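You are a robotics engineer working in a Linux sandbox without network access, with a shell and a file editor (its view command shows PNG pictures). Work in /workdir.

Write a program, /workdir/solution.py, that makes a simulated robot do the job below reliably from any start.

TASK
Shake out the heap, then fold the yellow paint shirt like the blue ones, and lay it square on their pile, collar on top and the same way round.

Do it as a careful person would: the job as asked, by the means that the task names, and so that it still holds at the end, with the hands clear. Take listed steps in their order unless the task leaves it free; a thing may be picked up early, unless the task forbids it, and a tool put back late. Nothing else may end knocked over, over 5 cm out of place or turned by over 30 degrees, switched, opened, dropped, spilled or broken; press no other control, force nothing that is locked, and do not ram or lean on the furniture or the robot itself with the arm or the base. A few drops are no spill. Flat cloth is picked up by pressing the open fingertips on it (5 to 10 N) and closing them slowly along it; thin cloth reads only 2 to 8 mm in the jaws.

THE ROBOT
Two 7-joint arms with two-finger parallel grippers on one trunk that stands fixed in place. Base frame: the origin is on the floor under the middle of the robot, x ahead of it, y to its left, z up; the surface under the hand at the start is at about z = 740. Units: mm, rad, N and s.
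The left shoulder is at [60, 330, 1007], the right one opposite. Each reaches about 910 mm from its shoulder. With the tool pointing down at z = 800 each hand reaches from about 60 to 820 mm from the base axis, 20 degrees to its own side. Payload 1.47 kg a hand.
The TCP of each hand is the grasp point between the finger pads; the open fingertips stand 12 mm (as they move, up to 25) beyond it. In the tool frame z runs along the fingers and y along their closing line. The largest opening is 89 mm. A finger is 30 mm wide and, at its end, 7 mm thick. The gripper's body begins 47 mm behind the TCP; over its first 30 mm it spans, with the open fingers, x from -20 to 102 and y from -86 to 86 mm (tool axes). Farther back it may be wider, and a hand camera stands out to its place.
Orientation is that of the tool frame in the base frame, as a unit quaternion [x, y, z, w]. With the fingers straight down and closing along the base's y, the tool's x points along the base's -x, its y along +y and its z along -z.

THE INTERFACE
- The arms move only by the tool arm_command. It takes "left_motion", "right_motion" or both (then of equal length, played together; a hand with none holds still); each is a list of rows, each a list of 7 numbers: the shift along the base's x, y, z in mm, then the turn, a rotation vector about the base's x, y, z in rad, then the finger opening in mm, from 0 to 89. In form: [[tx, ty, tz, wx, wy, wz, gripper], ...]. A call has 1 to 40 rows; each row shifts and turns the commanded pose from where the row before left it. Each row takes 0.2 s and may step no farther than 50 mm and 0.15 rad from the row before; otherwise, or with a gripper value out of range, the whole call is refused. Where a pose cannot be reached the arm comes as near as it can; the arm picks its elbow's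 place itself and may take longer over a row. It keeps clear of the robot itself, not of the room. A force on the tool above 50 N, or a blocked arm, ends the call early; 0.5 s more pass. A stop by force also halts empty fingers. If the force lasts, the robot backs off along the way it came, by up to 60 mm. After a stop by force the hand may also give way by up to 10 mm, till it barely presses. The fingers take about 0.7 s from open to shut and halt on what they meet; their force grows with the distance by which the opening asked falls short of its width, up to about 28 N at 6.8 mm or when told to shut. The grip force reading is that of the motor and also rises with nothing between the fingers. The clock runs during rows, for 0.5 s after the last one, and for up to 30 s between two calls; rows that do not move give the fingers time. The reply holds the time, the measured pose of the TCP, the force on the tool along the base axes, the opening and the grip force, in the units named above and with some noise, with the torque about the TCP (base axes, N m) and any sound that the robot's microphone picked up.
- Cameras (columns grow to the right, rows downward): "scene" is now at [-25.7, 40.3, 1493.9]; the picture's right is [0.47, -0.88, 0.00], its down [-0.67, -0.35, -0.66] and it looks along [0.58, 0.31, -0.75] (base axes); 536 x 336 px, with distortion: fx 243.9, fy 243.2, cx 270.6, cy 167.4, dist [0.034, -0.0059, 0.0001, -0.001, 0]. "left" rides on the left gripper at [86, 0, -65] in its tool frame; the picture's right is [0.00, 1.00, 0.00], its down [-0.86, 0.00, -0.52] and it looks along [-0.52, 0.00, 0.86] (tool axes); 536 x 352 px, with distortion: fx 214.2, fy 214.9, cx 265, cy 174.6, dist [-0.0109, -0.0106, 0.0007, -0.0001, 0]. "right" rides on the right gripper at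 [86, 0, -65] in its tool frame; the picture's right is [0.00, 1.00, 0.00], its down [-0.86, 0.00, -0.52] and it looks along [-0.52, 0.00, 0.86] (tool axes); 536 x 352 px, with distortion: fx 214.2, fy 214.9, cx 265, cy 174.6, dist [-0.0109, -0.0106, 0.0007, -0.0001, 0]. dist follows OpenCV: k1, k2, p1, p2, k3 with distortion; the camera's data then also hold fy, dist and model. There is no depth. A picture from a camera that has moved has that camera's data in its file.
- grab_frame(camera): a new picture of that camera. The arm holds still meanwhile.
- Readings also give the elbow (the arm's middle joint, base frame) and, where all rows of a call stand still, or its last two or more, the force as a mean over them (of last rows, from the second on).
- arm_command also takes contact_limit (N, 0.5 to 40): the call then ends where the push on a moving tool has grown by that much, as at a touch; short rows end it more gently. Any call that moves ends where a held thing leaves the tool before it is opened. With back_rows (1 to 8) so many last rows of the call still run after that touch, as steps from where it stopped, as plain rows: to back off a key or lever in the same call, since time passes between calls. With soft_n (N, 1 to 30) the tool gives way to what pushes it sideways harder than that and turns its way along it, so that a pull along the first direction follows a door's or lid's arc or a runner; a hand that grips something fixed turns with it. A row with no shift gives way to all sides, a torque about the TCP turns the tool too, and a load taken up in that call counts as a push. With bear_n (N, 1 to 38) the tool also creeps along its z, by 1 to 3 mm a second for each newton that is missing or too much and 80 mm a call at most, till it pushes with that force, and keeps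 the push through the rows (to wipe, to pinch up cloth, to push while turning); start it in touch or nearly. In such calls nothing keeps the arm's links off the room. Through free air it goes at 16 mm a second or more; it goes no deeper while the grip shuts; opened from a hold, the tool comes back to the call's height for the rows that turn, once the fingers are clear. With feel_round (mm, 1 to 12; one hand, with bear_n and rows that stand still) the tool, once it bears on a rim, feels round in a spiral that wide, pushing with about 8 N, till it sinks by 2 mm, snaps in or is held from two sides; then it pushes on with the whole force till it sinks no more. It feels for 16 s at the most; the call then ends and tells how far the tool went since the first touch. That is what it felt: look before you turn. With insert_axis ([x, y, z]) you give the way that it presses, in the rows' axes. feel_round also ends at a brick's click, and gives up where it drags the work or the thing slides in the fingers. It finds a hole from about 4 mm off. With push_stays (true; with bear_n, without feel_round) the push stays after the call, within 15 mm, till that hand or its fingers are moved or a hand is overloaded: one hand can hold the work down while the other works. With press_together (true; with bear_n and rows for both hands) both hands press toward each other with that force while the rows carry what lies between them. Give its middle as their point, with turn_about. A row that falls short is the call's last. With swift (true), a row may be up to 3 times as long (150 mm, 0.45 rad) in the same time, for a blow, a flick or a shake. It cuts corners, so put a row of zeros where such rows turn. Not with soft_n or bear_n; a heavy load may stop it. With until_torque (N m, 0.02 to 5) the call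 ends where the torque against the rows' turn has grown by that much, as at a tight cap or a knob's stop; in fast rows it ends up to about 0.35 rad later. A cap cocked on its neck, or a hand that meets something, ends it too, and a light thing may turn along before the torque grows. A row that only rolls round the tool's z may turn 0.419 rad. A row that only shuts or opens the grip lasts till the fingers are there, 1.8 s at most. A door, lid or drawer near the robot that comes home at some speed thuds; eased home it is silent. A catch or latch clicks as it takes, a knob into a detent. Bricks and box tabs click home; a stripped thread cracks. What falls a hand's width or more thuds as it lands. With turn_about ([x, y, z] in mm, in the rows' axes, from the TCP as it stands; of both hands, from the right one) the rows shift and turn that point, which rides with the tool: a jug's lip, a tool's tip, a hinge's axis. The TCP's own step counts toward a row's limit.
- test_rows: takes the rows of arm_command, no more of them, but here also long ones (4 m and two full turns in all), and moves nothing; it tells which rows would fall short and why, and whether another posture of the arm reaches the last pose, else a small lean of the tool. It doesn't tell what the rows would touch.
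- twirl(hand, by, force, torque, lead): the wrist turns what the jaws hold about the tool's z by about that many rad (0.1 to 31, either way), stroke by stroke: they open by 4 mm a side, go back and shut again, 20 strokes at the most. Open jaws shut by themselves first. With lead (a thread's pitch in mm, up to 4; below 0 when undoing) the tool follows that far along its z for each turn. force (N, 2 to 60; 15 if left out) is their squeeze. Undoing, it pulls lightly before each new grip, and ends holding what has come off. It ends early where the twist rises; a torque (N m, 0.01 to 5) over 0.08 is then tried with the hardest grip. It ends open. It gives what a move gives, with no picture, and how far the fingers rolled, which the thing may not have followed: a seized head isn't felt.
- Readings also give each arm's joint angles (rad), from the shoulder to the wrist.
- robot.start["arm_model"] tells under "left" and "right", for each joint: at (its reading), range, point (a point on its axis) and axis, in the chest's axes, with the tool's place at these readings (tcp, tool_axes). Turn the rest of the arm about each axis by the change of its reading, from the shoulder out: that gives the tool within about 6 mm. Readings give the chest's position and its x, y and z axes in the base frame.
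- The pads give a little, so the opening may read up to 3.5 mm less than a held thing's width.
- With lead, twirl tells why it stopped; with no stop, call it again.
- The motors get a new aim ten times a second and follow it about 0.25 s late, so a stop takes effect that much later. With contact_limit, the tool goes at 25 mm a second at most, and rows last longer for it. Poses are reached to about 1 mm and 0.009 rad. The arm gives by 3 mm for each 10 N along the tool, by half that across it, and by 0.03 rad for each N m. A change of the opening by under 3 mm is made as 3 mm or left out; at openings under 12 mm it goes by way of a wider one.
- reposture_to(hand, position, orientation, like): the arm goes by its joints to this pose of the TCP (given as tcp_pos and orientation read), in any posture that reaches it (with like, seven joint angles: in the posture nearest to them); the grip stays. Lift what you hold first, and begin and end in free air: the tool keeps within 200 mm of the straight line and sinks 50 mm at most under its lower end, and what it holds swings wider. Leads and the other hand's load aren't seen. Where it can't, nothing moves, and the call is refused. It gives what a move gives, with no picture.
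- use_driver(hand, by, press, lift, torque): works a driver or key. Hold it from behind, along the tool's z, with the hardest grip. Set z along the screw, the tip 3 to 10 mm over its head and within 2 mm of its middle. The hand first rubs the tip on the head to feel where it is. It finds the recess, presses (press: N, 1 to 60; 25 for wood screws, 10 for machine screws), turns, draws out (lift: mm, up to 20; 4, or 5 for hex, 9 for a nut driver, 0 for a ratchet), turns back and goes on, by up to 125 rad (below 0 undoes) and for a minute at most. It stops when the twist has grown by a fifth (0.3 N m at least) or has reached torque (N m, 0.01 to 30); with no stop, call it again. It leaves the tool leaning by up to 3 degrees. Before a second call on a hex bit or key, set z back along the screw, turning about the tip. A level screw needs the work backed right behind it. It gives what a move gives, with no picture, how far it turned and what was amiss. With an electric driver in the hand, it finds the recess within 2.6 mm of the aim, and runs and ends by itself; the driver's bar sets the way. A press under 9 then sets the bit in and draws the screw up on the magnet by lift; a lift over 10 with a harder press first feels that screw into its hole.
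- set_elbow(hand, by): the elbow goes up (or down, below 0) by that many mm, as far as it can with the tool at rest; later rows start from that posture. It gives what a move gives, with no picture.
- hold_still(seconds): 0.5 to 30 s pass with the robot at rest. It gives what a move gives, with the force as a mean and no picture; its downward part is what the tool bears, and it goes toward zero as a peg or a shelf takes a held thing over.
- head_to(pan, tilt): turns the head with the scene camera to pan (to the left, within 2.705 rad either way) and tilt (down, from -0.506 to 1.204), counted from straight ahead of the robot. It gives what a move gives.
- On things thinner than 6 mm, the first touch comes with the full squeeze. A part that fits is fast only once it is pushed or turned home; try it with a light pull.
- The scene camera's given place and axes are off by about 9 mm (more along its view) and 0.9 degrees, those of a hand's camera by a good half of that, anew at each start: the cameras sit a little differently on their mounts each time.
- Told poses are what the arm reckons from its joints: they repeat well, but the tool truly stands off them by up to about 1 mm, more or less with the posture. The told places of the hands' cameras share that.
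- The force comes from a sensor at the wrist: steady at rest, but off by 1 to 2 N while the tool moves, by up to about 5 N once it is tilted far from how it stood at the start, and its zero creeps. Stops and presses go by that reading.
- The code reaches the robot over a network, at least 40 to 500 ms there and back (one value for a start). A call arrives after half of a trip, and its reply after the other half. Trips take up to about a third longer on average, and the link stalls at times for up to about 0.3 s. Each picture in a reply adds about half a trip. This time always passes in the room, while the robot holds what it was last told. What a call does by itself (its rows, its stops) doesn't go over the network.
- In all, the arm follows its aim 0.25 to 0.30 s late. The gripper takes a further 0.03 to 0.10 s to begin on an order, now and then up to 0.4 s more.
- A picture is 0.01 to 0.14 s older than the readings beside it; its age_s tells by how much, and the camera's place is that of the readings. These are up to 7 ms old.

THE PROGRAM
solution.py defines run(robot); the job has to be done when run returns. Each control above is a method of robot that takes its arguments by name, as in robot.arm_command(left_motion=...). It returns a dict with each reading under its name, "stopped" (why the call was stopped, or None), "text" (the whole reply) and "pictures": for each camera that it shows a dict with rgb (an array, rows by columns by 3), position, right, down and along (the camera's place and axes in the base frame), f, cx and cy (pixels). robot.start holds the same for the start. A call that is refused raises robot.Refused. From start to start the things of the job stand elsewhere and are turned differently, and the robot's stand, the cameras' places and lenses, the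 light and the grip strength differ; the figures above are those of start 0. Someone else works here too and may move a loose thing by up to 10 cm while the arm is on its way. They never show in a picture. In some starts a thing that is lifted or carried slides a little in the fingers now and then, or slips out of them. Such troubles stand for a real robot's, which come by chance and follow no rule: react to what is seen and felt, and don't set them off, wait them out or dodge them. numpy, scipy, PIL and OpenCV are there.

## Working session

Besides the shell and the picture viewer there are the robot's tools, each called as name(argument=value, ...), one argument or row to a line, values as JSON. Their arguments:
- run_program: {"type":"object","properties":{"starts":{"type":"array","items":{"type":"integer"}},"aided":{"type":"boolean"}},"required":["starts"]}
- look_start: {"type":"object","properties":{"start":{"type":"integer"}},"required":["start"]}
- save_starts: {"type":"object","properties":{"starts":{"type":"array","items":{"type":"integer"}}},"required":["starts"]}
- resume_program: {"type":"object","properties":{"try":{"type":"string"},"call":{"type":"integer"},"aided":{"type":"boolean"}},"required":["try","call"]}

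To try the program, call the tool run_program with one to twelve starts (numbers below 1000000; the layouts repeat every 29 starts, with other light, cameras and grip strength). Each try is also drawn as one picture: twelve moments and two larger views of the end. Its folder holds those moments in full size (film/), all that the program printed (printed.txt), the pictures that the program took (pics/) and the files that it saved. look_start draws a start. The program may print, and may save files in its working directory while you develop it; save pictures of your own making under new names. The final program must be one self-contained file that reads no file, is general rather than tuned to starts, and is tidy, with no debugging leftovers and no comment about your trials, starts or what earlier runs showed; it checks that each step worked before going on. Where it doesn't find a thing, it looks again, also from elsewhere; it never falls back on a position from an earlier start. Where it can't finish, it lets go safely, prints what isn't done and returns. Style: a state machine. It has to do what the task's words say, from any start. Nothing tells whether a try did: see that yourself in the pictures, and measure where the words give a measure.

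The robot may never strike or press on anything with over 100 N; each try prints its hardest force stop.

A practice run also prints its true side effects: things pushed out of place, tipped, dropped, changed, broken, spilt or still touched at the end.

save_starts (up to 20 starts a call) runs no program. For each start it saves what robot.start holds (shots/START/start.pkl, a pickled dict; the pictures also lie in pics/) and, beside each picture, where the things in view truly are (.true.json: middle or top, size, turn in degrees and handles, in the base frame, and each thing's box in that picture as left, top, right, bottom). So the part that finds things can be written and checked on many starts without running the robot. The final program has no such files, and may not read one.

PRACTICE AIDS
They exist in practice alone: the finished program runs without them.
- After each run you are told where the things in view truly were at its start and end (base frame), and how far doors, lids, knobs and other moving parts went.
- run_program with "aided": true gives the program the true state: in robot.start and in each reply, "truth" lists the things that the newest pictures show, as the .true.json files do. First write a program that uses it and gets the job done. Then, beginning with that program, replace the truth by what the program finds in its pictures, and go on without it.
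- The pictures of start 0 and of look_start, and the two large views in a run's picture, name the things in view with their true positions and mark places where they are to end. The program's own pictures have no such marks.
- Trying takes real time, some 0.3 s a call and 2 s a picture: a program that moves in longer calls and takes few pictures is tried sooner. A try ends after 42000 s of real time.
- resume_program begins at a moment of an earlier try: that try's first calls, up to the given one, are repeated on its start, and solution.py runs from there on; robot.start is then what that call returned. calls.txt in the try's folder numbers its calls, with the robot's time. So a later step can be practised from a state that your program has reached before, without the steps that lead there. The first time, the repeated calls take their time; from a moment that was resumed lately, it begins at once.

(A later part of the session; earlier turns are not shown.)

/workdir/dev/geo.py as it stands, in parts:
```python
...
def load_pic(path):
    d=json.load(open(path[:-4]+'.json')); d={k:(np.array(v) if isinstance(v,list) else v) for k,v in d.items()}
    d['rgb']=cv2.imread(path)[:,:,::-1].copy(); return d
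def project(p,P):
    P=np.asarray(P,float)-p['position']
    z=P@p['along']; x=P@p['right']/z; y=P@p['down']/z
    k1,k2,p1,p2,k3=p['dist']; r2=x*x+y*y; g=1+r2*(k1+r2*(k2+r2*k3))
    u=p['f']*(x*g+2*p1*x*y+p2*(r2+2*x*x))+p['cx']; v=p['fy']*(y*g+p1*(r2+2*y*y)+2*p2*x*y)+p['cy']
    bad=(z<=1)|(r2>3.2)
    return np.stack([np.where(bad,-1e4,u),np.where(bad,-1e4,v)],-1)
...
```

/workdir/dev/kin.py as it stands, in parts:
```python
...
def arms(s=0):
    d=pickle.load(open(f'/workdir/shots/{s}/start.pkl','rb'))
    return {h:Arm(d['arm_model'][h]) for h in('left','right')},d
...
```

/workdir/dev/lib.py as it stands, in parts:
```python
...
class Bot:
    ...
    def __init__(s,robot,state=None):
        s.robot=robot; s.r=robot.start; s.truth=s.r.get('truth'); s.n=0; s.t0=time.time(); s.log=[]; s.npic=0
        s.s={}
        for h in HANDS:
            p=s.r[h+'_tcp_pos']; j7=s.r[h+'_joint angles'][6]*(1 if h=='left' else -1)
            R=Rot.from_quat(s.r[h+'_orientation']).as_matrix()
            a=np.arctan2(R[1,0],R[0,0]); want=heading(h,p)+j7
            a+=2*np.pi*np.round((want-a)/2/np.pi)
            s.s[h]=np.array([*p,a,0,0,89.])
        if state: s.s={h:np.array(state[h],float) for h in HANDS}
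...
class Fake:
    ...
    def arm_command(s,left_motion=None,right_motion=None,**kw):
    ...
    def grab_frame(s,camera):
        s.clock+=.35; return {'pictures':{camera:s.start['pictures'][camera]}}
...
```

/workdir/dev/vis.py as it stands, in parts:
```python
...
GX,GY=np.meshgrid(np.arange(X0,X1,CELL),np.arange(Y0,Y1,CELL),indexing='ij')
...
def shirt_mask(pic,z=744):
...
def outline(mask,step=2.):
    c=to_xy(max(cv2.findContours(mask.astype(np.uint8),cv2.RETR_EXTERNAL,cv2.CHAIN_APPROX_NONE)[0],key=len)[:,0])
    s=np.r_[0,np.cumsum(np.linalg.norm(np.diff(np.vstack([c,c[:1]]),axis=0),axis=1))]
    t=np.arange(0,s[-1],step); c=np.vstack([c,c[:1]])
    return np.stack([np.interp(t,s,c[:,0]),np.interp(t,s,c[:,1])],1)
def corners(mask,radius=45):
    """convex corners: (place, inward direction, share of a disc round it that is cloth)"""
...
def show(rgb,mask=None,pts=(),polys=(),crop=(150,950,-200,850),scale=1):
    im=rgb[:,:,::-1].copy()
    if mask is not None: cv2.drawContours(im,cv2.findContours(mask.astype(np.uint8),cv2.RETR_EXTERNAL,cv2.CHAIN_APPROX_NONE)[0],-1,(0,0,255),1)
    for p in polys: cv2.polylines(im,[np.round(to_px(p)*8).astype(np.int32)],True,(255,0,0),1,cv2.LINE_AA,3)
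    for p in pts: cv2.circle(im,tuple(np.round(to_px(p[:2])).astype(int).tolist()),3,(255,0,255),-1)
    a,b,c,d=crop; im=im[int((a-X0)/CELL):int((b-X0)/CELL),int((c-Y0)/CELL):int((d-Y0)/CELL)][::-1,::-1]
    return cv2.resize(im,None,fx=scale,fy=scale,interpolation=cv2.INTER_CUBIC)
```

View /workdir/dev/v.png

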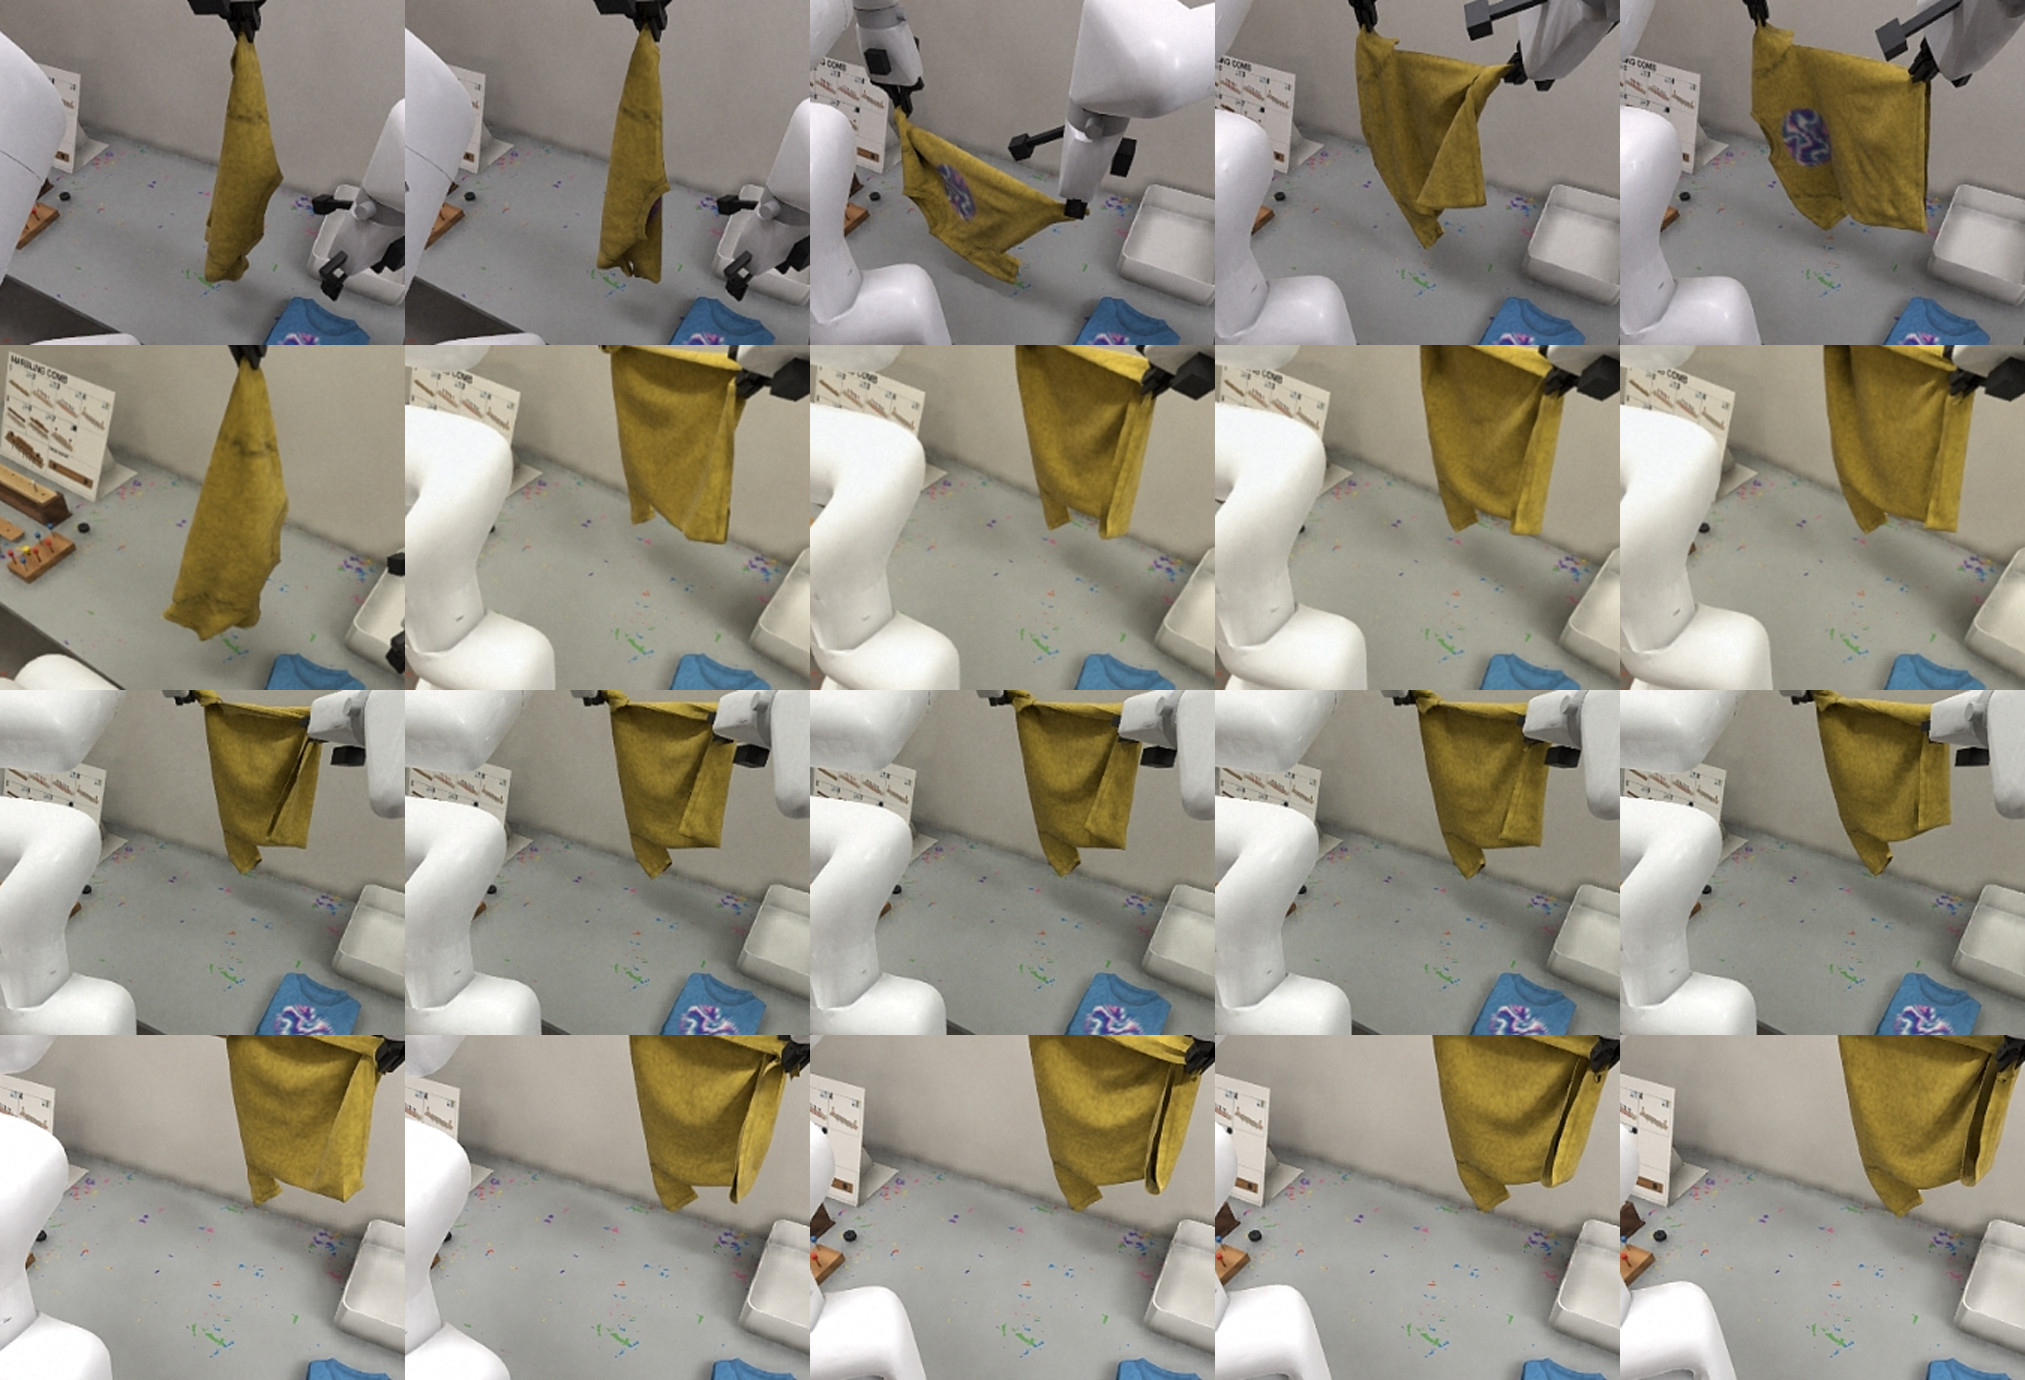

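```bash
cd /workdir
python3 - <<'E'
import json
L=json.load(open('runs/006_start0/log.json'))
for n in (52,62):
    t=L[n-1]['text']; print([l for l in t.split('\n') if not any(k in l for k in('tcp_pos','orient','elbow','joint','torque','chest'))])
import numpy as np,pickle
for s in range(29):
    th={}
    for c in('scene','left','right'):
        for t in json.load(open(f'shots/{s}/pics/000_{c}.true.json'))['things']: th[(t['name'],tuple(t['centre']))]=t
    th=list(th.values()); sh=[t for t in th if 'yellow' in t['name']][0]; c=sh['centre']; dx=round((c[0]-525)/50)*50; dy=round((c[1]-420)/50)*50
    p=max([t for t in th if 'folded' in t['name']],key=lambda t:t['centre'][2]); b=[t for t in th if 'basket' in t['name']]
    yP=p['centre'][1]+115
    print(s,dx,dy,'pile',p['centre'][:2],p['yaw'],'yP',yP,'free',810+dy-yP,'bask',b[0]['centre'][:2] if b else '', 'Rreach(x0+50,yP+230)',round(np.hypot(240+dx,yP+560)))
E
```

```text
['clock: 141.0', 'left_wrist_force: [0.3, -0.4, 5.8]', 'left_mean force: [0.05, -0.1, 6.34]', 'left_width: 3.5', 'left_grip_force: 27.7', 'right_wrist_force: [-1.4, 0.3, 6.8]', 'right_mean force: [-1.2, 0.22, 6.4]', 'right_width: 6.4', 'right_grip_force: 4.8', 'head pan, tilt: [0.485, 0.855]']
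['clock: 168.4', 'left_wrist_force: [-0.6, -1.0, 7.2]', 'left_mean force: [0.06, -0.58, 3.63]', 'left_width: 1.6', 'left_grip_force: 28.2', 'right_wrist_force: [0.1, 0.0, 0.2]', 'right_mean force: [-0.04, -0.08, 0.17]', 'right_width: 89.0', 'right_grip_force: 0.1', 'head pan, tilt: [0.485, 0.855]']
0 0 0 pile [397.0, 31.0] -97.0 yP 146.0 free 664.0 bask [741.0, 3.0] Rreach(x0+50,yP+230) 746
1 -50 -50 pile [361.0, 66.0] -78.0 yP 181.0 free 579.0 bask  Rreach(x0+50,yP+230) 765
2 0 -50 pile [393.0, -2.0] -88.0 yP 113.0 free 647.0 bask  Rreach(x0+50,yP+230) 715
3 50 -50 pile [474.0, 57.0] -91.0 yP 172.0 free 588.0 bask  Rreach(x0+50,yP+230) 787
4 -50 0 pile [370.0, 17.0] -92.0 yP 132.0 free 678.0 bask [690.0, -5.0] Rreach(x0+50,yP+230) 718
5 0 0 pile [407.0, 17.0] -84.0 yP 132.0 free 678.0 bask  Rreach(x0+50,yP+230) 732
6 -50 -100 pile [351.0, -77.0] -84.0 yP 38.0 free 672.0 bask [690.0, -105.0] Rreach(x0+50,yP+230) 627
7 -50 0 pile [361.0, 88.0] -92.0 yP 203.0 free 607.0 bask [695.0, 27.0] Rreach(x0+50,yP+230) 786
8 0 0 pile [397.0, 61.0] -85.0 yP 176.0 free 634.0 bask  Rreach(x0+50,yP+230) 774
9 100 -50 pile [513.0, -38.0] -98.0 yP 77.0 free 683.0 bask  Rreach(x0+50,yP+230) 722
10 -50 0 pile [382.0, 15.0] -87.0 yP 130.0 free 680.0 bask  Rreach(x0+50,yP+230) 716
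11 50 -50 pile [449.0, 5.0] -84.0 yP 120.0 free 640.0 bask  Rreach(x0+50,yP+230) 739
12 -50 0 pile [365.0, 35.0] -74.0 yP 150.0 free 660.0 bask [689.0, 40.0] Rreach(x0+50,yP+230) 735
13 0 0 pile [418.0, 31.0] -99.0 yP 146.0 free 664.0 bask [740.0, -5.0] Rreach(x0+50,yP+230) 746
14 0 0 pile [425.0, 120.0] -92.0 yP 235.0 free 575.0 bask  Rreach(x0+50,yP+230) 830
15 0 0 pile [422.0, 42.0] -87.0 yP 157.0 free 653.0 bask  Rreach(x0+50,yP+230) 756
16 50 -100 pile [457.0, -79.0] -80.0 yP 36.0 free 674.0 bask  Rreach(x0+50,yP+230) 663
17 -50 0 pile [360.0, 92.0] -81.0 yP 207.0 free 603.0 bask [686.0, 6.0] Rreach(x0+50,yP+230) 790
18 0 0 pile [418.0, 61.0] -97.0 yP 176.0 free 634.0 bask [743.0, 9.0] Rreach(x0+50,yP+230) 774
19 50 -50 pile [466.0, -38.0] -97.0 yP 77.0 free 683.0 bask  Rreach(x0+50,yP+230) 700
20 0 -50 pile [412.0, -4.0] -86.0 yP 111.0 free 649.0 bask  Rreach(x0+50,yP+230) 713
21 50 -50 pile [477.0, -24.0] -87.0 yP 91.0 free 669.0 bask [787.0, -30.0] Rreach(x0+50,yP+230) 713
22 -50 -50 pile [349.0, -25.0] -97.0 yP 90.0 free 670.0 bask  Rreach(x0+50,yP+230) 677
23 0 0 pile [419.0, 89.0] -76.0 yP 204.0 free 606.0 bask  Rreach(x0+50,yP+230) 801
24 -50 -100 pile [355.0, -112.0] -88.0 yP 3.0 free 707.0 bask [698.0, -69.0] Rreach(x0+50,yP+230) 594
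25 -50 -50 pile [351.0, -27.0] -92.0 yP 88.0 free 672.0 bask [690.0, -55.0] Rreach(x0+50,yP+230) 675
26 -50 0 pile [369.0, 85.0] -72.0 yP 200.0 free 610.0 bask [697.0, 10.0] Rreach(x0+50,yP+230) 783
27 0 0 pile [393.0, 72.0] -90.0 yP 187.0 free 623.0 bask [736.0, 32.0] Rreach(x0+50,yP+230) 785
28 0 -100 pile [385.0, -84.0] -89.0 yP 31.0 free 679.0 bask  Rreach(x0+50,yP+230) 638
```

```bash
cd /workdir
cat > dev/fit.py <<'E'
import numpy as np, cv2
from scipy.spatial import cKDTree
import vis
HALF=np.array([(0,0),(145,0),(159,252),(200,237),(253,318),(135,383),(57,428),(30,419),(0,416)],float)
PATTERN=np.vstack([HALF,HALF[-2:0:-1]*[-1,1]])
def resample(poly,step):
    c=np.vstack([poly,poly[:1]]); s=np.r_[0,np.cumsum(np.linalg.norm(np.diff(c,axis=0),axis=1))]; t=np.arange(step/2,s[-1],step)
    return np.stack([np.interp(t,s,c[:,0]),np.interp(t,s,c[:,1])],1)
def normals(c,k):
    d=np.roll(c,-k,0)-np.roll(c,k,0); n=np.stack([d[:,1],-d[:,0]],1); n/=np.linalg.norm(n,axis=1)[:,None]+1e-9
    area=np.sum(c[:,0]*np.roll(c[:,1],-1)-c[:,1]*np.roll(c[:,0],-1))
    return n*np.sign(area)
RIM=resample(PATTERN,12); RIMN=normals(RIM,1)
def rot(th): 
    c,s=np.cos(th),np.sin(th); return np.stack([np.stack([s,c],-1),np.stack([-c,s],-1)],-2)   # (u,v) -> xy, th heading of v
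def place(pose,uv): return pose[:2]+np.asarray(uv,float)@rot(pose[2]).T
def local(pose,xy): return (np.asarray(xy,float)-pose[:2])@rot(pose[2])
_m=np.zeros((300,350),np.uint8); cv2.fillPoly(_m,[np.round((PATTERN+[350,90])/2).astype(np.int32)],1)
OUTSIDE=cv2.distanceTransform(1-_m,cv2.DIST_L2,3)*2
def beyond(uv):
    ij=np.round((uv+[350,90])/2).astype(int); return OUTSIDE[np.clip(ij[...,1],0,299),np.clip(ij[...,0],0,349)]
def fit(mask,cor):
    edge=vis.outline(mask,4.); en=normals(edge,3); K=30.
    tree=cKDTree(np.c_[edge,K*en]); body=np.c_[vis.GX[::6,::6][mask[::6,::6]],vis.GY[::6,::6][mask[::6,::6]]]
    keys=[((145,0),135),((200,237),107),((253,318),197),((57,428),262)]; keys+=[((-u,v),180-a) for (u,v),a in keys]
    poses=[]
    for p,d,_ in cor[:9]:
        for uv,a in keys:
            for da in(-.25,0,.25):
                th=np.arctan2(d[1],d[0])-np.radians(a)+np.pi/2+da; poses.append([*(p-rot(th)@uv),th])
    poses=np.array(poses)
    def match(poses):
        R=rot(poses[:,2]); P=poses[:,None,:2]+np.einsum('nij,kj->nki',R,RIM); N=np.einsum('nij,kj->nki',R,RIMN)
        d,i=tree.query(np.concatenate([P,K*N],-1),distance_upper_bound=70); i=np.minimum(i,len(edge)-1)
        return P,N,np.minimum(d,200),i
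    def score(poses,d):
        out=beyond(np.einsum('nki,nij->nkj',body[None]-poses[:,None,:2],rot(poses[:,2])))
        return np.exp(-.5*(d/13)**2).mean(1)-np.clip((out-8)/30,0,1).mean(1)*.7
    for k,sig in enumerate((28,24,20,16,14,12,12,12)):
        P,N,d,i=match(poses)
        if k in(2,4):
            keep=np.argsort(-score(poses,d))[:max(12,len(poses)//3)]; poses,P,N,d,i=poses[keep],P[keep],N[keep],d[keep],i[keep]
        w=np.exp(-.5*(d/sig)**2); mid=P.mean(1); r=P-mid[:,None]
        J=np.concatenate([N,((r[...,0]*N[...,1]-r[...,1]*N[...,0])/200)[...,None]],-1); e=((edge[i]-P)*N).sum(-1)
        x=np.linalg.solve(np.einsum('nk,nki,nkj->nij',w,J,J)+np.eye(3),np.einsum('nk,nki,nk->ni',w,J,e)[...,None])[...,0]
        a=x[:,2]/200; o=poses[:,:2]-mid
        poses=np.c_[mid+x[:,:2]+np.c_[o[:,0]*np.cos(a)-o[:,1]*np.sin(a),o[:,0]*np.sin(a)+o[:,1]*np.cos(a)],poses[:,2]+a]
    P,N,d,i=match(poses); sc=score(poses,d); b=np.argmax(sc)
    return poses[b],sc[b],d[b]
E
cat > dev/fittest.py <<'E'
import sys,glob,json,time; sys.path.insert(0,'/workdir/dev')
from fit import *; from geo import load_pic; from mont import mont
ims=[]
for d in sys.argv[1:]:
    last=None
    for f in sorted(glob.glob(d+'/pics/*left.png'))[1:]:
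        p=load_pic(f)
        if p['position'][2]<1150 or abs(p['right'][0])>.2: continue
        m,ink,rgb=vis.shirt_mask(p)
        if last is not None and (m^last).sum()<1500: continue
        last=m; cor=vis.corners(m); t=time.time(); pose,sc,dd=fit(m,cor); t=time.time()-t
        im=vis.show(rgb,m,[c[0] for c in cor],[place(pose,PATTERN)],crop=(180,850,0,800),scale=.6)
        cv2.putText(im,f"{d.split('start')[-1]} {sc:.2f} a{m.sum()*4/1000:.0f} t{t:.1f}",(2,14),0,.5,(0,0,0),2); ims.append(im)
ims+=[np.zeros_like(ims[0])]*(-len(ims)%8)
cv2.imwrite('/workdir/dev/v.png',np.vstack([np.hstack(ims[i:i+8]) for i in range(0,len(ims),8)]))
E
python3 dev/fittest.py runs/006_start{0,1,3,4,6,7,11,13,17,24}
```

```text
(no output)
```

View /workdir/dev/v.png

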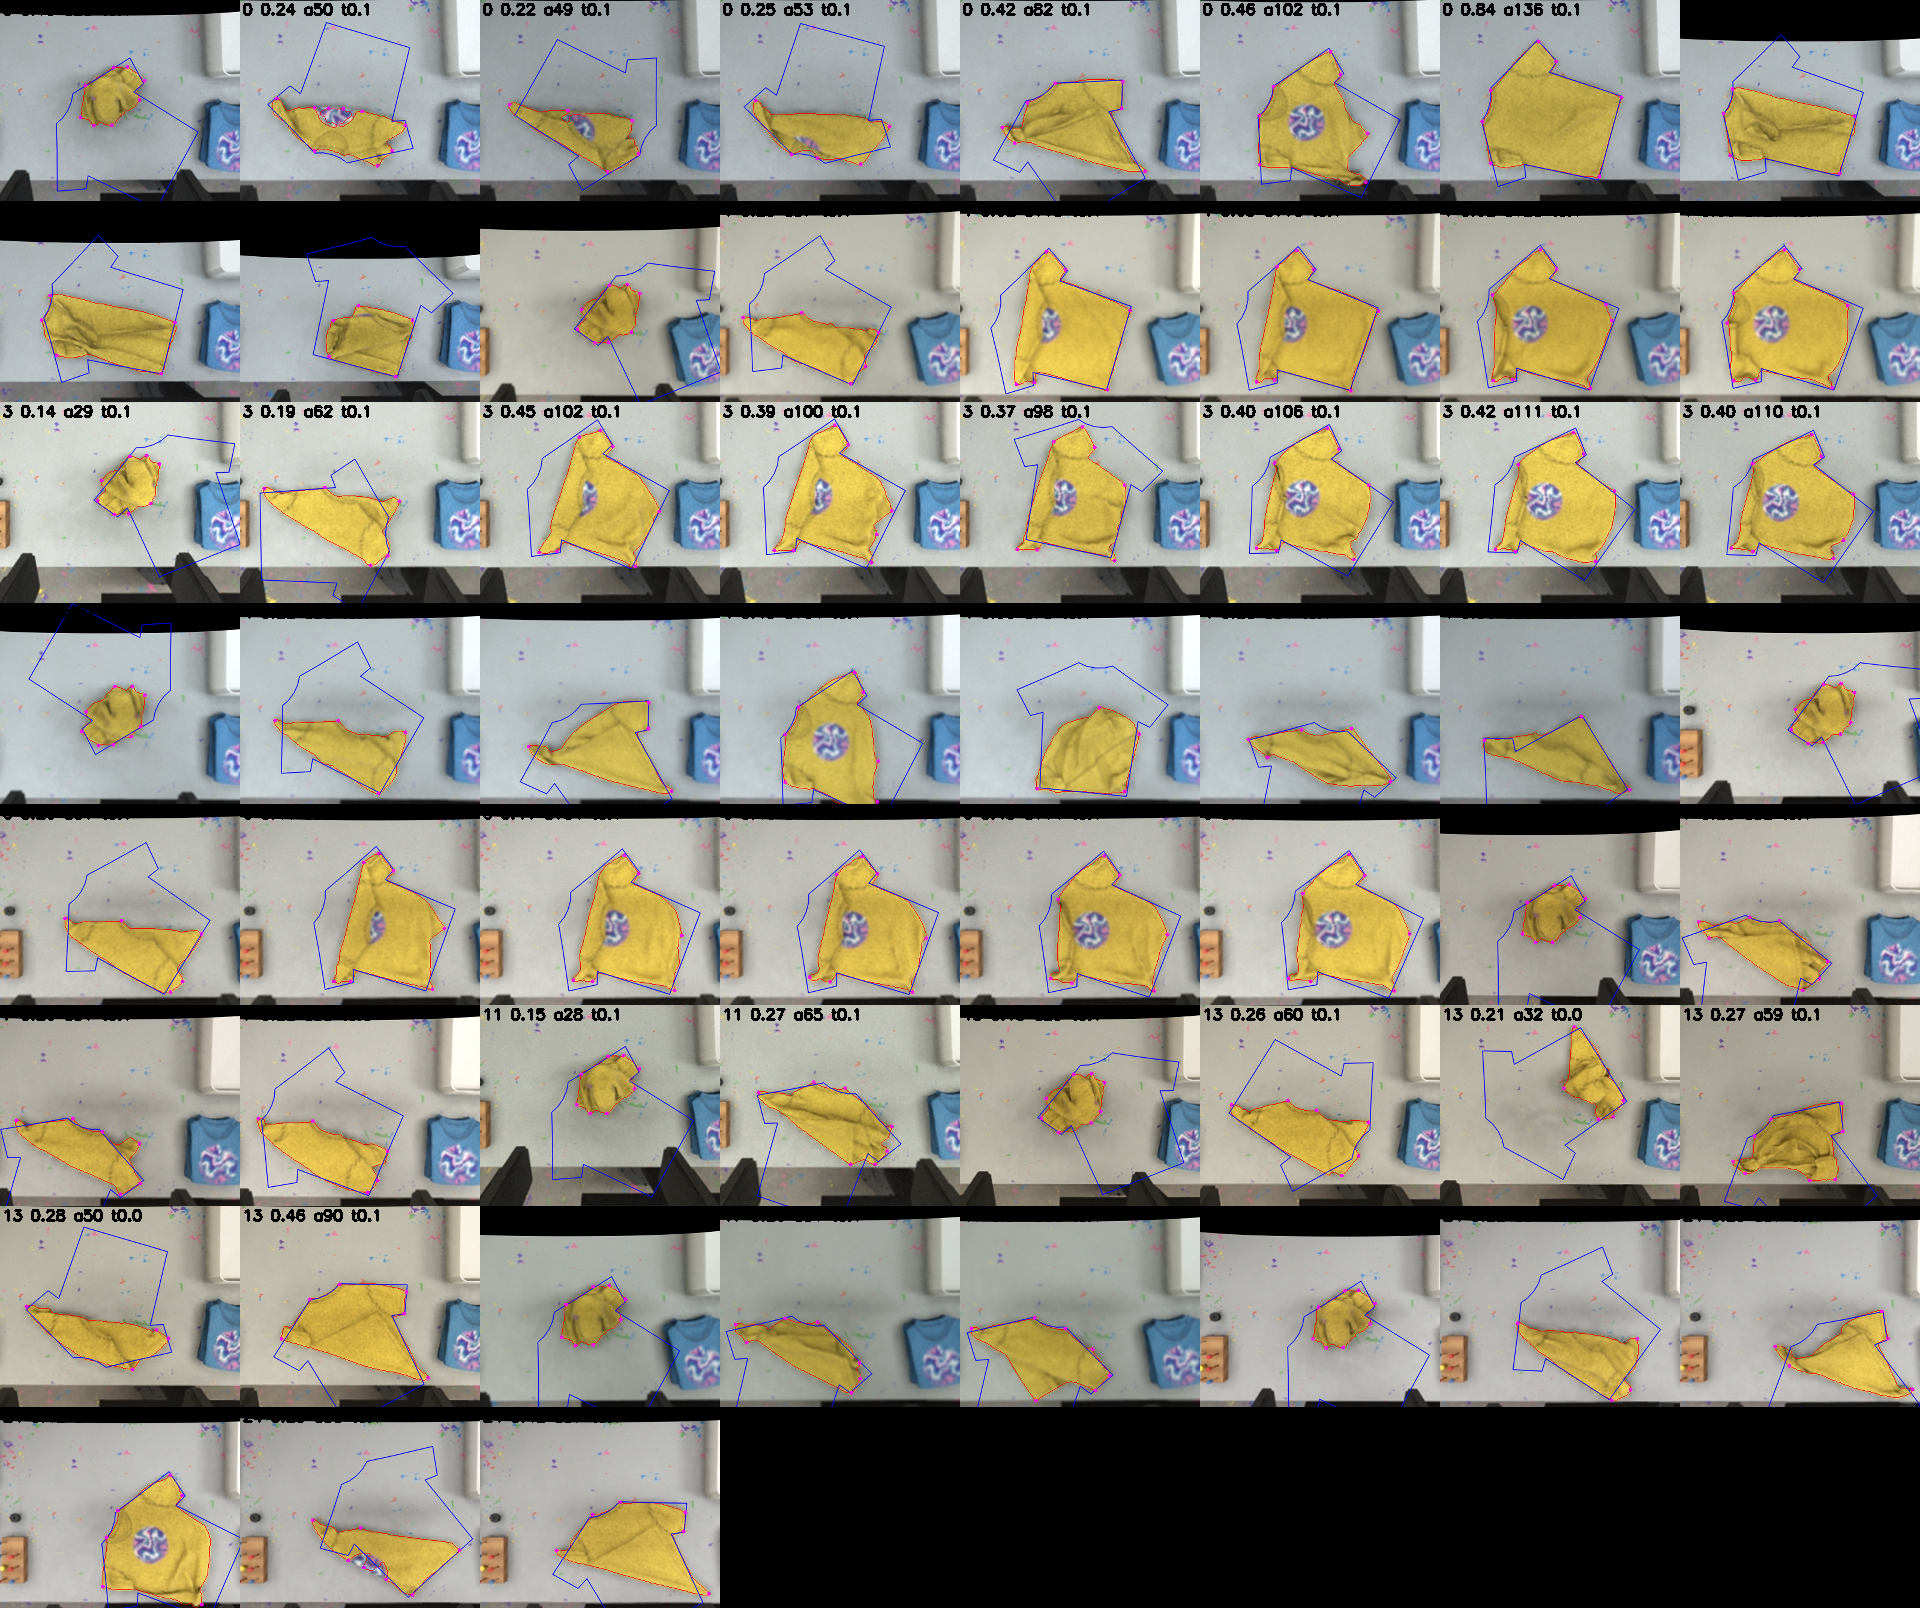

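```bash
cd /workdir; cp solution.py dev/exp3.py; cat > solution.py <<'E'
"""Shake out the yellow shirt, fold it like the blue ones and lay it on their pile."""
import cv2
import numpy as np
from scipy.spatial import cKDTree
from scipy.spatial.transform import Rotation

LEFT, RIGHT = "left", "right"
HANDS = (LEFT, RIGHT)
TABLE = 740.0
PILE_TOP = TABLE + 42
rad = np.radians
V = dict(tilt=20, twist=0, jiggle=1, depth=45, gape=70, cant=3)  #DEV
note = lambda *a, **k: None  #DEV


# ---------------------------------------------------------------- plane geometry

def unit(heading):
    return np.array([np.cos(heading), np.sin(heading)])


def heading_of(vector):
    return float(np.arctan2(vector[1], vector[0]))


def wrap(angle, about=0.0, period=2 * np.pi):
    return about + (angle - about + period / 2) % period - period / 2


def length(vector):
    return float(np.linalg.norm(vector))


def axes(heading):
    """Columns: to the right of the heading (u), and along it (v)."""
    c, s = np.cos(heading), np.sin(heading)
    return np.stack([np.stack([s, c], -1), np.stack([-c, s], -1)], -2)


class Frame:
    """A place and a heading on the table."""

    def __init__(self, origin, heading):
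        self.origin, self.heading = np.array(origin, float), float(heading)
        self.u, self.v = axes(self.heading).T

    def place(self, *uv):
        return self.origin + np.squeeze(np.array(uv, float)) @ axes(self.heading).T

    def local(self, xy):
        return (np.asarray(xy, float) - self.origin) @ axes(self.heading)


# ---------------------------------------------------------------- pictures as maps of the table

CELL = 2.0
MAP_ORIGIN = np.array([80.0, -350.0])
GRID_X, GRID_Y = np.meshgrid(np.arange(MAP_ORIGIN[0], 1000, CELL), np.arange(MAP_ORIGIN[1], 950, CELL), indexing="ij")


def to_cell(xy):
    """Column and row in the map."""
    return ((np.asarray(xy, float) - MAP_ORIGIN) / CELL)[..., ::-1]


def from_cell(cell):
    return MAP_ORIGIN + np.asarray(cell, float)[..., ::-1] * CELL


def disc(radius):
    n = 2 * int(round(radius / CELL)) + 1
    return cv2.getStructuringElement(cv2.MORPH_ELLIPSE, (n, n))


def morph(mask, operation, radius):
    return cv2.morphologyEx(mask.astype(np.uint8), operation, disc(radius)) > 0


def largest(mask):
    count, labels, stats, _ = cv2.connectedComponentsWithStats(mask.astype(np.uint8), connectivity=4)
    return labels == 1 + np.argmax(stats[1:, cv2.CC_STAT_AREA]) if count > 1 else np.zeros(mask.shape, bool)


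def contour(mask):
    return max(cv2.findContours(mask.astype(np.uint8), cv2.RETR_EXTERNAL, cv2.CHAIN_APPROX_NONE)[0], key=len)


def filled(cells):
    return cv2.fillPoly(np.zeros(GRID_X.shape, np.uint8), [cells]) > 0


def area(mask):
    return float(mask.sum()) * CELL ** 2


def points(mask, every=1):
    part = np.s_[::every, ::every]
    return np.c_[GRID_X[part][mask[part]], GRID_Y[part][mask[part]]]


def resample(polygon, step):
    closed = np.vstack([polygon, polygon[:1]])
    run = np.r_[0, np.cumsum(np.linalg.norm(np.diff(closed, axis=0), axis=1))]
    at = np.arange(step / 2, run[-1], step)
    return np.c_[np.interp(at, run, closed[:, 0]), np.interp(at, run, closed[:, 1])]


def outward_normals(curve, span):
    along = np.roll(curve, -span, 0) - np.roll(curve, span, 0)
    normals = np.c_[along[:, 1], -along[:, 0]] / (np.linalg.norm(along, axis=1)[:, None] + 1e-9)
    return normals * np.sign(np.sum(normals * (curve - curve.mean(0))))


class TopView:
    """A picture projected onto a level plane, with its colours balanced on the grey table."""

    def __init__(self, picture, height):
        ray = np.stack([GRID_X, GRID_Y, np.full_like(GRID_X, height)], -1) - picture["position"]
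        depth = np.maximum(ray @ picture["along"], 1e-3)
        x, y = ray @ picture["right"] / depth, ray @ picture["down"] / depth
        k1, k2, p1, p2, k3 = picture.get("dist", [0] * 5)
        r2 = np.minimum(x * x + y * y, 3.2)
        gain = 1 + r2 * (k1 + r2 * (k2 + r2 * k3))
        col = picture["f"] * (x * gain + 2 * p1 * x * y + p2 * (r2 + 2 * x * x)) + picture["cx"]
        row = picture.get("fy", picture["f"]) * (y * gain + p1 * (r2 + 2 * y * y) + 2 * p2 * x * y) + picture["cy"]
        rows, cols = picture["rgb"].shape[:2]
        self.seen = (r2 < 3.2) & (col > 0) & (col < cols - 1) & (row > 0) & (row < rows - 1)
        col, row = (np.where(self.seen, a, -9).astype(np.float32) for a in (col, row))
        self.rgb = cv2.remap(np.ascontiguousarray(picture["rgb"]), col, row, cv2.INTER_LINEAR)
        colour = self.rgb.astype(np.float32) + 1
        high, low = colour.max(-1), colour.min(-1)
        grey = self.seen & (high > 70) & (high < 253) & (low > 0.72 * high)
        colour /= np.median(colour[grey], axis=0) if grey.sum() > 500 else 170.0
        r, g, b = np.moveaxis(colour, -1, 0)
        self.light = colour.mean(-1)
        self.yellow = self.seen & (b < 0.66 * g) & (g > 0.76 * r) & (g < 1.08 * r) & (g > 0.13)
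        self.purple = self.seen & (b > 1.12 * g) & (r > 0.95 * g) & (b > 0.2)
        self.blue = self.seen & (b > 1.45 * r) & (g > 1.15 * r) & (b > 0.12)


def find_front_edge(picture):
    """The x of the table's near edge: the first step in brightness on the way toward the robot."""
    view = TopView(picture, TABLE)
    x, y = picture["position"][:2]
    band = np.abs(GRID_Y[0] - y) < 170
    usable = (view.seen & ~morph(view.yellow, cv2.MORPH_DILATE, 8))[:, band]
    light = np.log(cv2.blur(view.light, (5, 1))[:, band])
    for row in range(int(to_cell([x - 80, y])[1]), 3, -1):
        both = usable[row - 3] & usable[row + 3]
        if both.sum() > 40 and abs(np.median((light[row + 3] - light[row - 3])[both])) > 0.12:
            return float(GRID_X[row - 2, 0])
    return None


def find_pile(picture):
    """The middle of the blue pile, headed toward its collars."""
    footprint, ink = np.ones(GRID_X.shape, bool), None
    for height in (TABLE + 6, PILE_TOP - 3):
        view = TopView(picture, height)
        blue = largest(morph(morph(view.blue, cv2.MORPH_OPEN, 4), cv2.MORPH_CLOSE, 8))
        if area(blue) < 12000:
            return None
        hull = filled(cv2.convexHull(contour(blue)))
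        if (morph(hull, cv2.MORPH_DILATE, 4) & ~view.seen).any():
            return None
        footprint &= hull
        ink = view.purple & hull
    if area(ink) < 500 or not 30000 < area(footprint) < 60000:
        return None
    middle, _, turn = cv2.minAreaRect(points(footprint).astype(np.float32))
    return Frame(middle, wrap(rad(turn), heading_of(middle - points(ink).mean(0)), np.pi / 2))


# ---------------------------------------------------------------- the shirt

# Outline of the flat shirt: u across from its middle, v up from the hem.
HEM_CORNER, ARMPIT, CUFF, SLEEVE_TIP, NECK_POINT = np.array([(145., 0), (159, 252), (200, 237), (253, 318), (57, 428)])
HALF_PATTERN = np.array([(0, 0), HEM_CORNER, ARMPIT, CUFF, SLEEVE_TIP, (135, 383), NECK_POINT, (30, 419), (0, 416)])
PATTERN = np.vstack([HALF_PATTERN, HALF_PATTERN[-2:0:-1] * [-1, 1]])
RIM = resample(PATTERN, 12)
RIM_NORMALS = outward_normals(RIM, 1)
RIM_WEIGHTS = 1 + 1.5 * (np.linalg.norm(np.abs(RIM) - CUFF, axis=1) < 70)
PATTERN_CORNERS = [(HEM_CORNER, 135), (CUFF, 107), (SLEEVE_TIP, 197), (NECK_POINT, 262)]
PATTERN_MARGIN = np.array([350, 90])
OFF_PATTERN = CELL * cv2.distanceTransform(
    cv2.fillPoly(np.ones((300, 350), np.uint8), [np.round((PATTERN + PATTERN_MARGIN) / CELL).astype(np.int32)], 0),
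    cv2.DIST_L2, 3)
FOLD_LINE = 88.0
HEM_GRIP = np.array([123.0, 18.0])
SLEEVE_GRIP = np.array([222.0, 312.0])


class Corner:
    def __init__(self, place, inward, bluntness):
        self.place, self.inward, self.bluntness = place, inward / length(inward), bluntness

    def inside(self, depth):
        return self.place + depth * self.inward


class Shirt:
    """The yellow shirt's silhouette in one picture."""

    def __init__(self, picture, height=TABLE + 5):
        view = self.view = TopView(picture, height)
        cloth = morph(morph(view.yellow, cv2.MORPH_CLOSE, 3), cv2.MORPH_OPEN, 5)
        cloth &= largest(morph(cloth, cv2.MORPH_DILATE, 10))
        self.found = area(cloth) > 6000
        if not self.found:
            return
        hull = filled(cv2.convexHull(cv2.findNonZero(cloth.astype(np.uint8))))
        ink = morph(morph((view.purple | view.blue) & hull & ~cloth, cv2.MORPH_CLOSE, 8), cv2.MORPH_OPEN, 10)
        self.mask = filled(contour(largest(morph(cloth | ink, cv2.MORPH_CLOSE, 5))))
        self.area = area(self.mask)
        self.print_area = area(view.purple & morph(self.mask, cv2.MORPH_ERODE, 10))
        self.edge = resample(from_cell(contour(self.mask)[:, 0]), 4)
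        self.corners = self.find_corners()

    def find_corners(self, radius=45):
        """Convex corners of the silhouette, the sharpest first."""
        kernel = disc(radius).astype(np.float32) / disc(radius).sum()
        col, row = np.round(to_cell(self.edge)).astype(int).T
        share, x, y = (cv2.filter2D((self.mask * a).astype(np.float32), -1, kernel)[row, col] for a in (1, GRID_X, GRID_Y))
        corners = []
        for i in np.argsort(share):
            sharpest_here = share[i] <= share[np.arange(i - 4, i + 5) % len(share)].min()
            if share[i] < 0.43 and sharpest_here and all(length(self.edge[i] - c.place) > radius for c in corners):
                corners.append(Corner(self.edge[i], np.array([x[i], y[i]]) / share[i] - self.edge[i], float(share[i])))
        return corners

    def fit_pattern(self):
        """Lay the flat pattern on the silhouette: its frame, a score to 1, and each rim point's misfit."""
        normal_weight = 30.0
        tree = cKDTree(np.c_[self.edge, normal_weight * outward_normals(self.edge, 3)])
        body = points(self.mask, 6)
        poses = []
        for corner in self.corners[:9]:
            for uv, bisector in PATTERN_CORNERS:
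                for side in (1, -1):
                    for turn in (-0.25, 0, 0.25):
                        heading = heading_of(corner.inward) - side * rad(bisector - 90) + turn
                        poses.append([*(corner.place - axes(heading) @ (uv * [side, 1])), heading])
        poses = np.array(poses or [[*body.mean(0), 0]])
        for width in (28, 24, 20, 16, 14, 12, 12, 12, None):
            turns = axes(poses[:, 2])
            rim = poses[:, None, :2] + np.einsum("nij,kj->nki", turns, RIM)
            normals = np.einsum("nij,kj->nki", turns, RIM_NORMALS)
            misfit, nearest = tree.query(np.concatenate([rim, normal_weight * normals], -1), distance_upper_bound=70)
            misfit, nearest = np.minimum(misfit, 100), np.minimum(nearest, len(self.edge) - 1)
            if width is None:
                break
            weight = RIM_WEIGHTS * np.exp(-0.5 * (misfit / width) ** 2)
            middle = rim.mean(1)
            arm = (rim - middle[:, None]) / 200
            slope = np.dstack([normals, arm[..., 0] * normals[..., 1] - arm[..., 1] * normals[..., 0]])
            gap = ((self.edge[nearest] - rim) * normals).sum(-1)
            step = np.linalg.solve(np.einsum("nk,nki,nkj->nij", weight, slope, slope) + np.eye(3),
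                                   np.einsum("nk,nki,nk->ni", weight, slope, gap)[..., None])[..., 0]
            poses[:, 2] += step[:, 2] / 200
            poses[:, :2] = middle + step[:, :2] - axes(poses[:, 2]) @ RIM.mean(0)
        inside = np.einsum("nki,nij->nkj", body[None] - poses[:, None, :2], turns)
        col, row = np.moveaxis(np.round((inside + PATTERN_MARGIN) / CELL).astype(int), -1, 0)
        off = OFF_PATTERN[np.clip(row, 0, 299), np.clip(col, 0, 349)]
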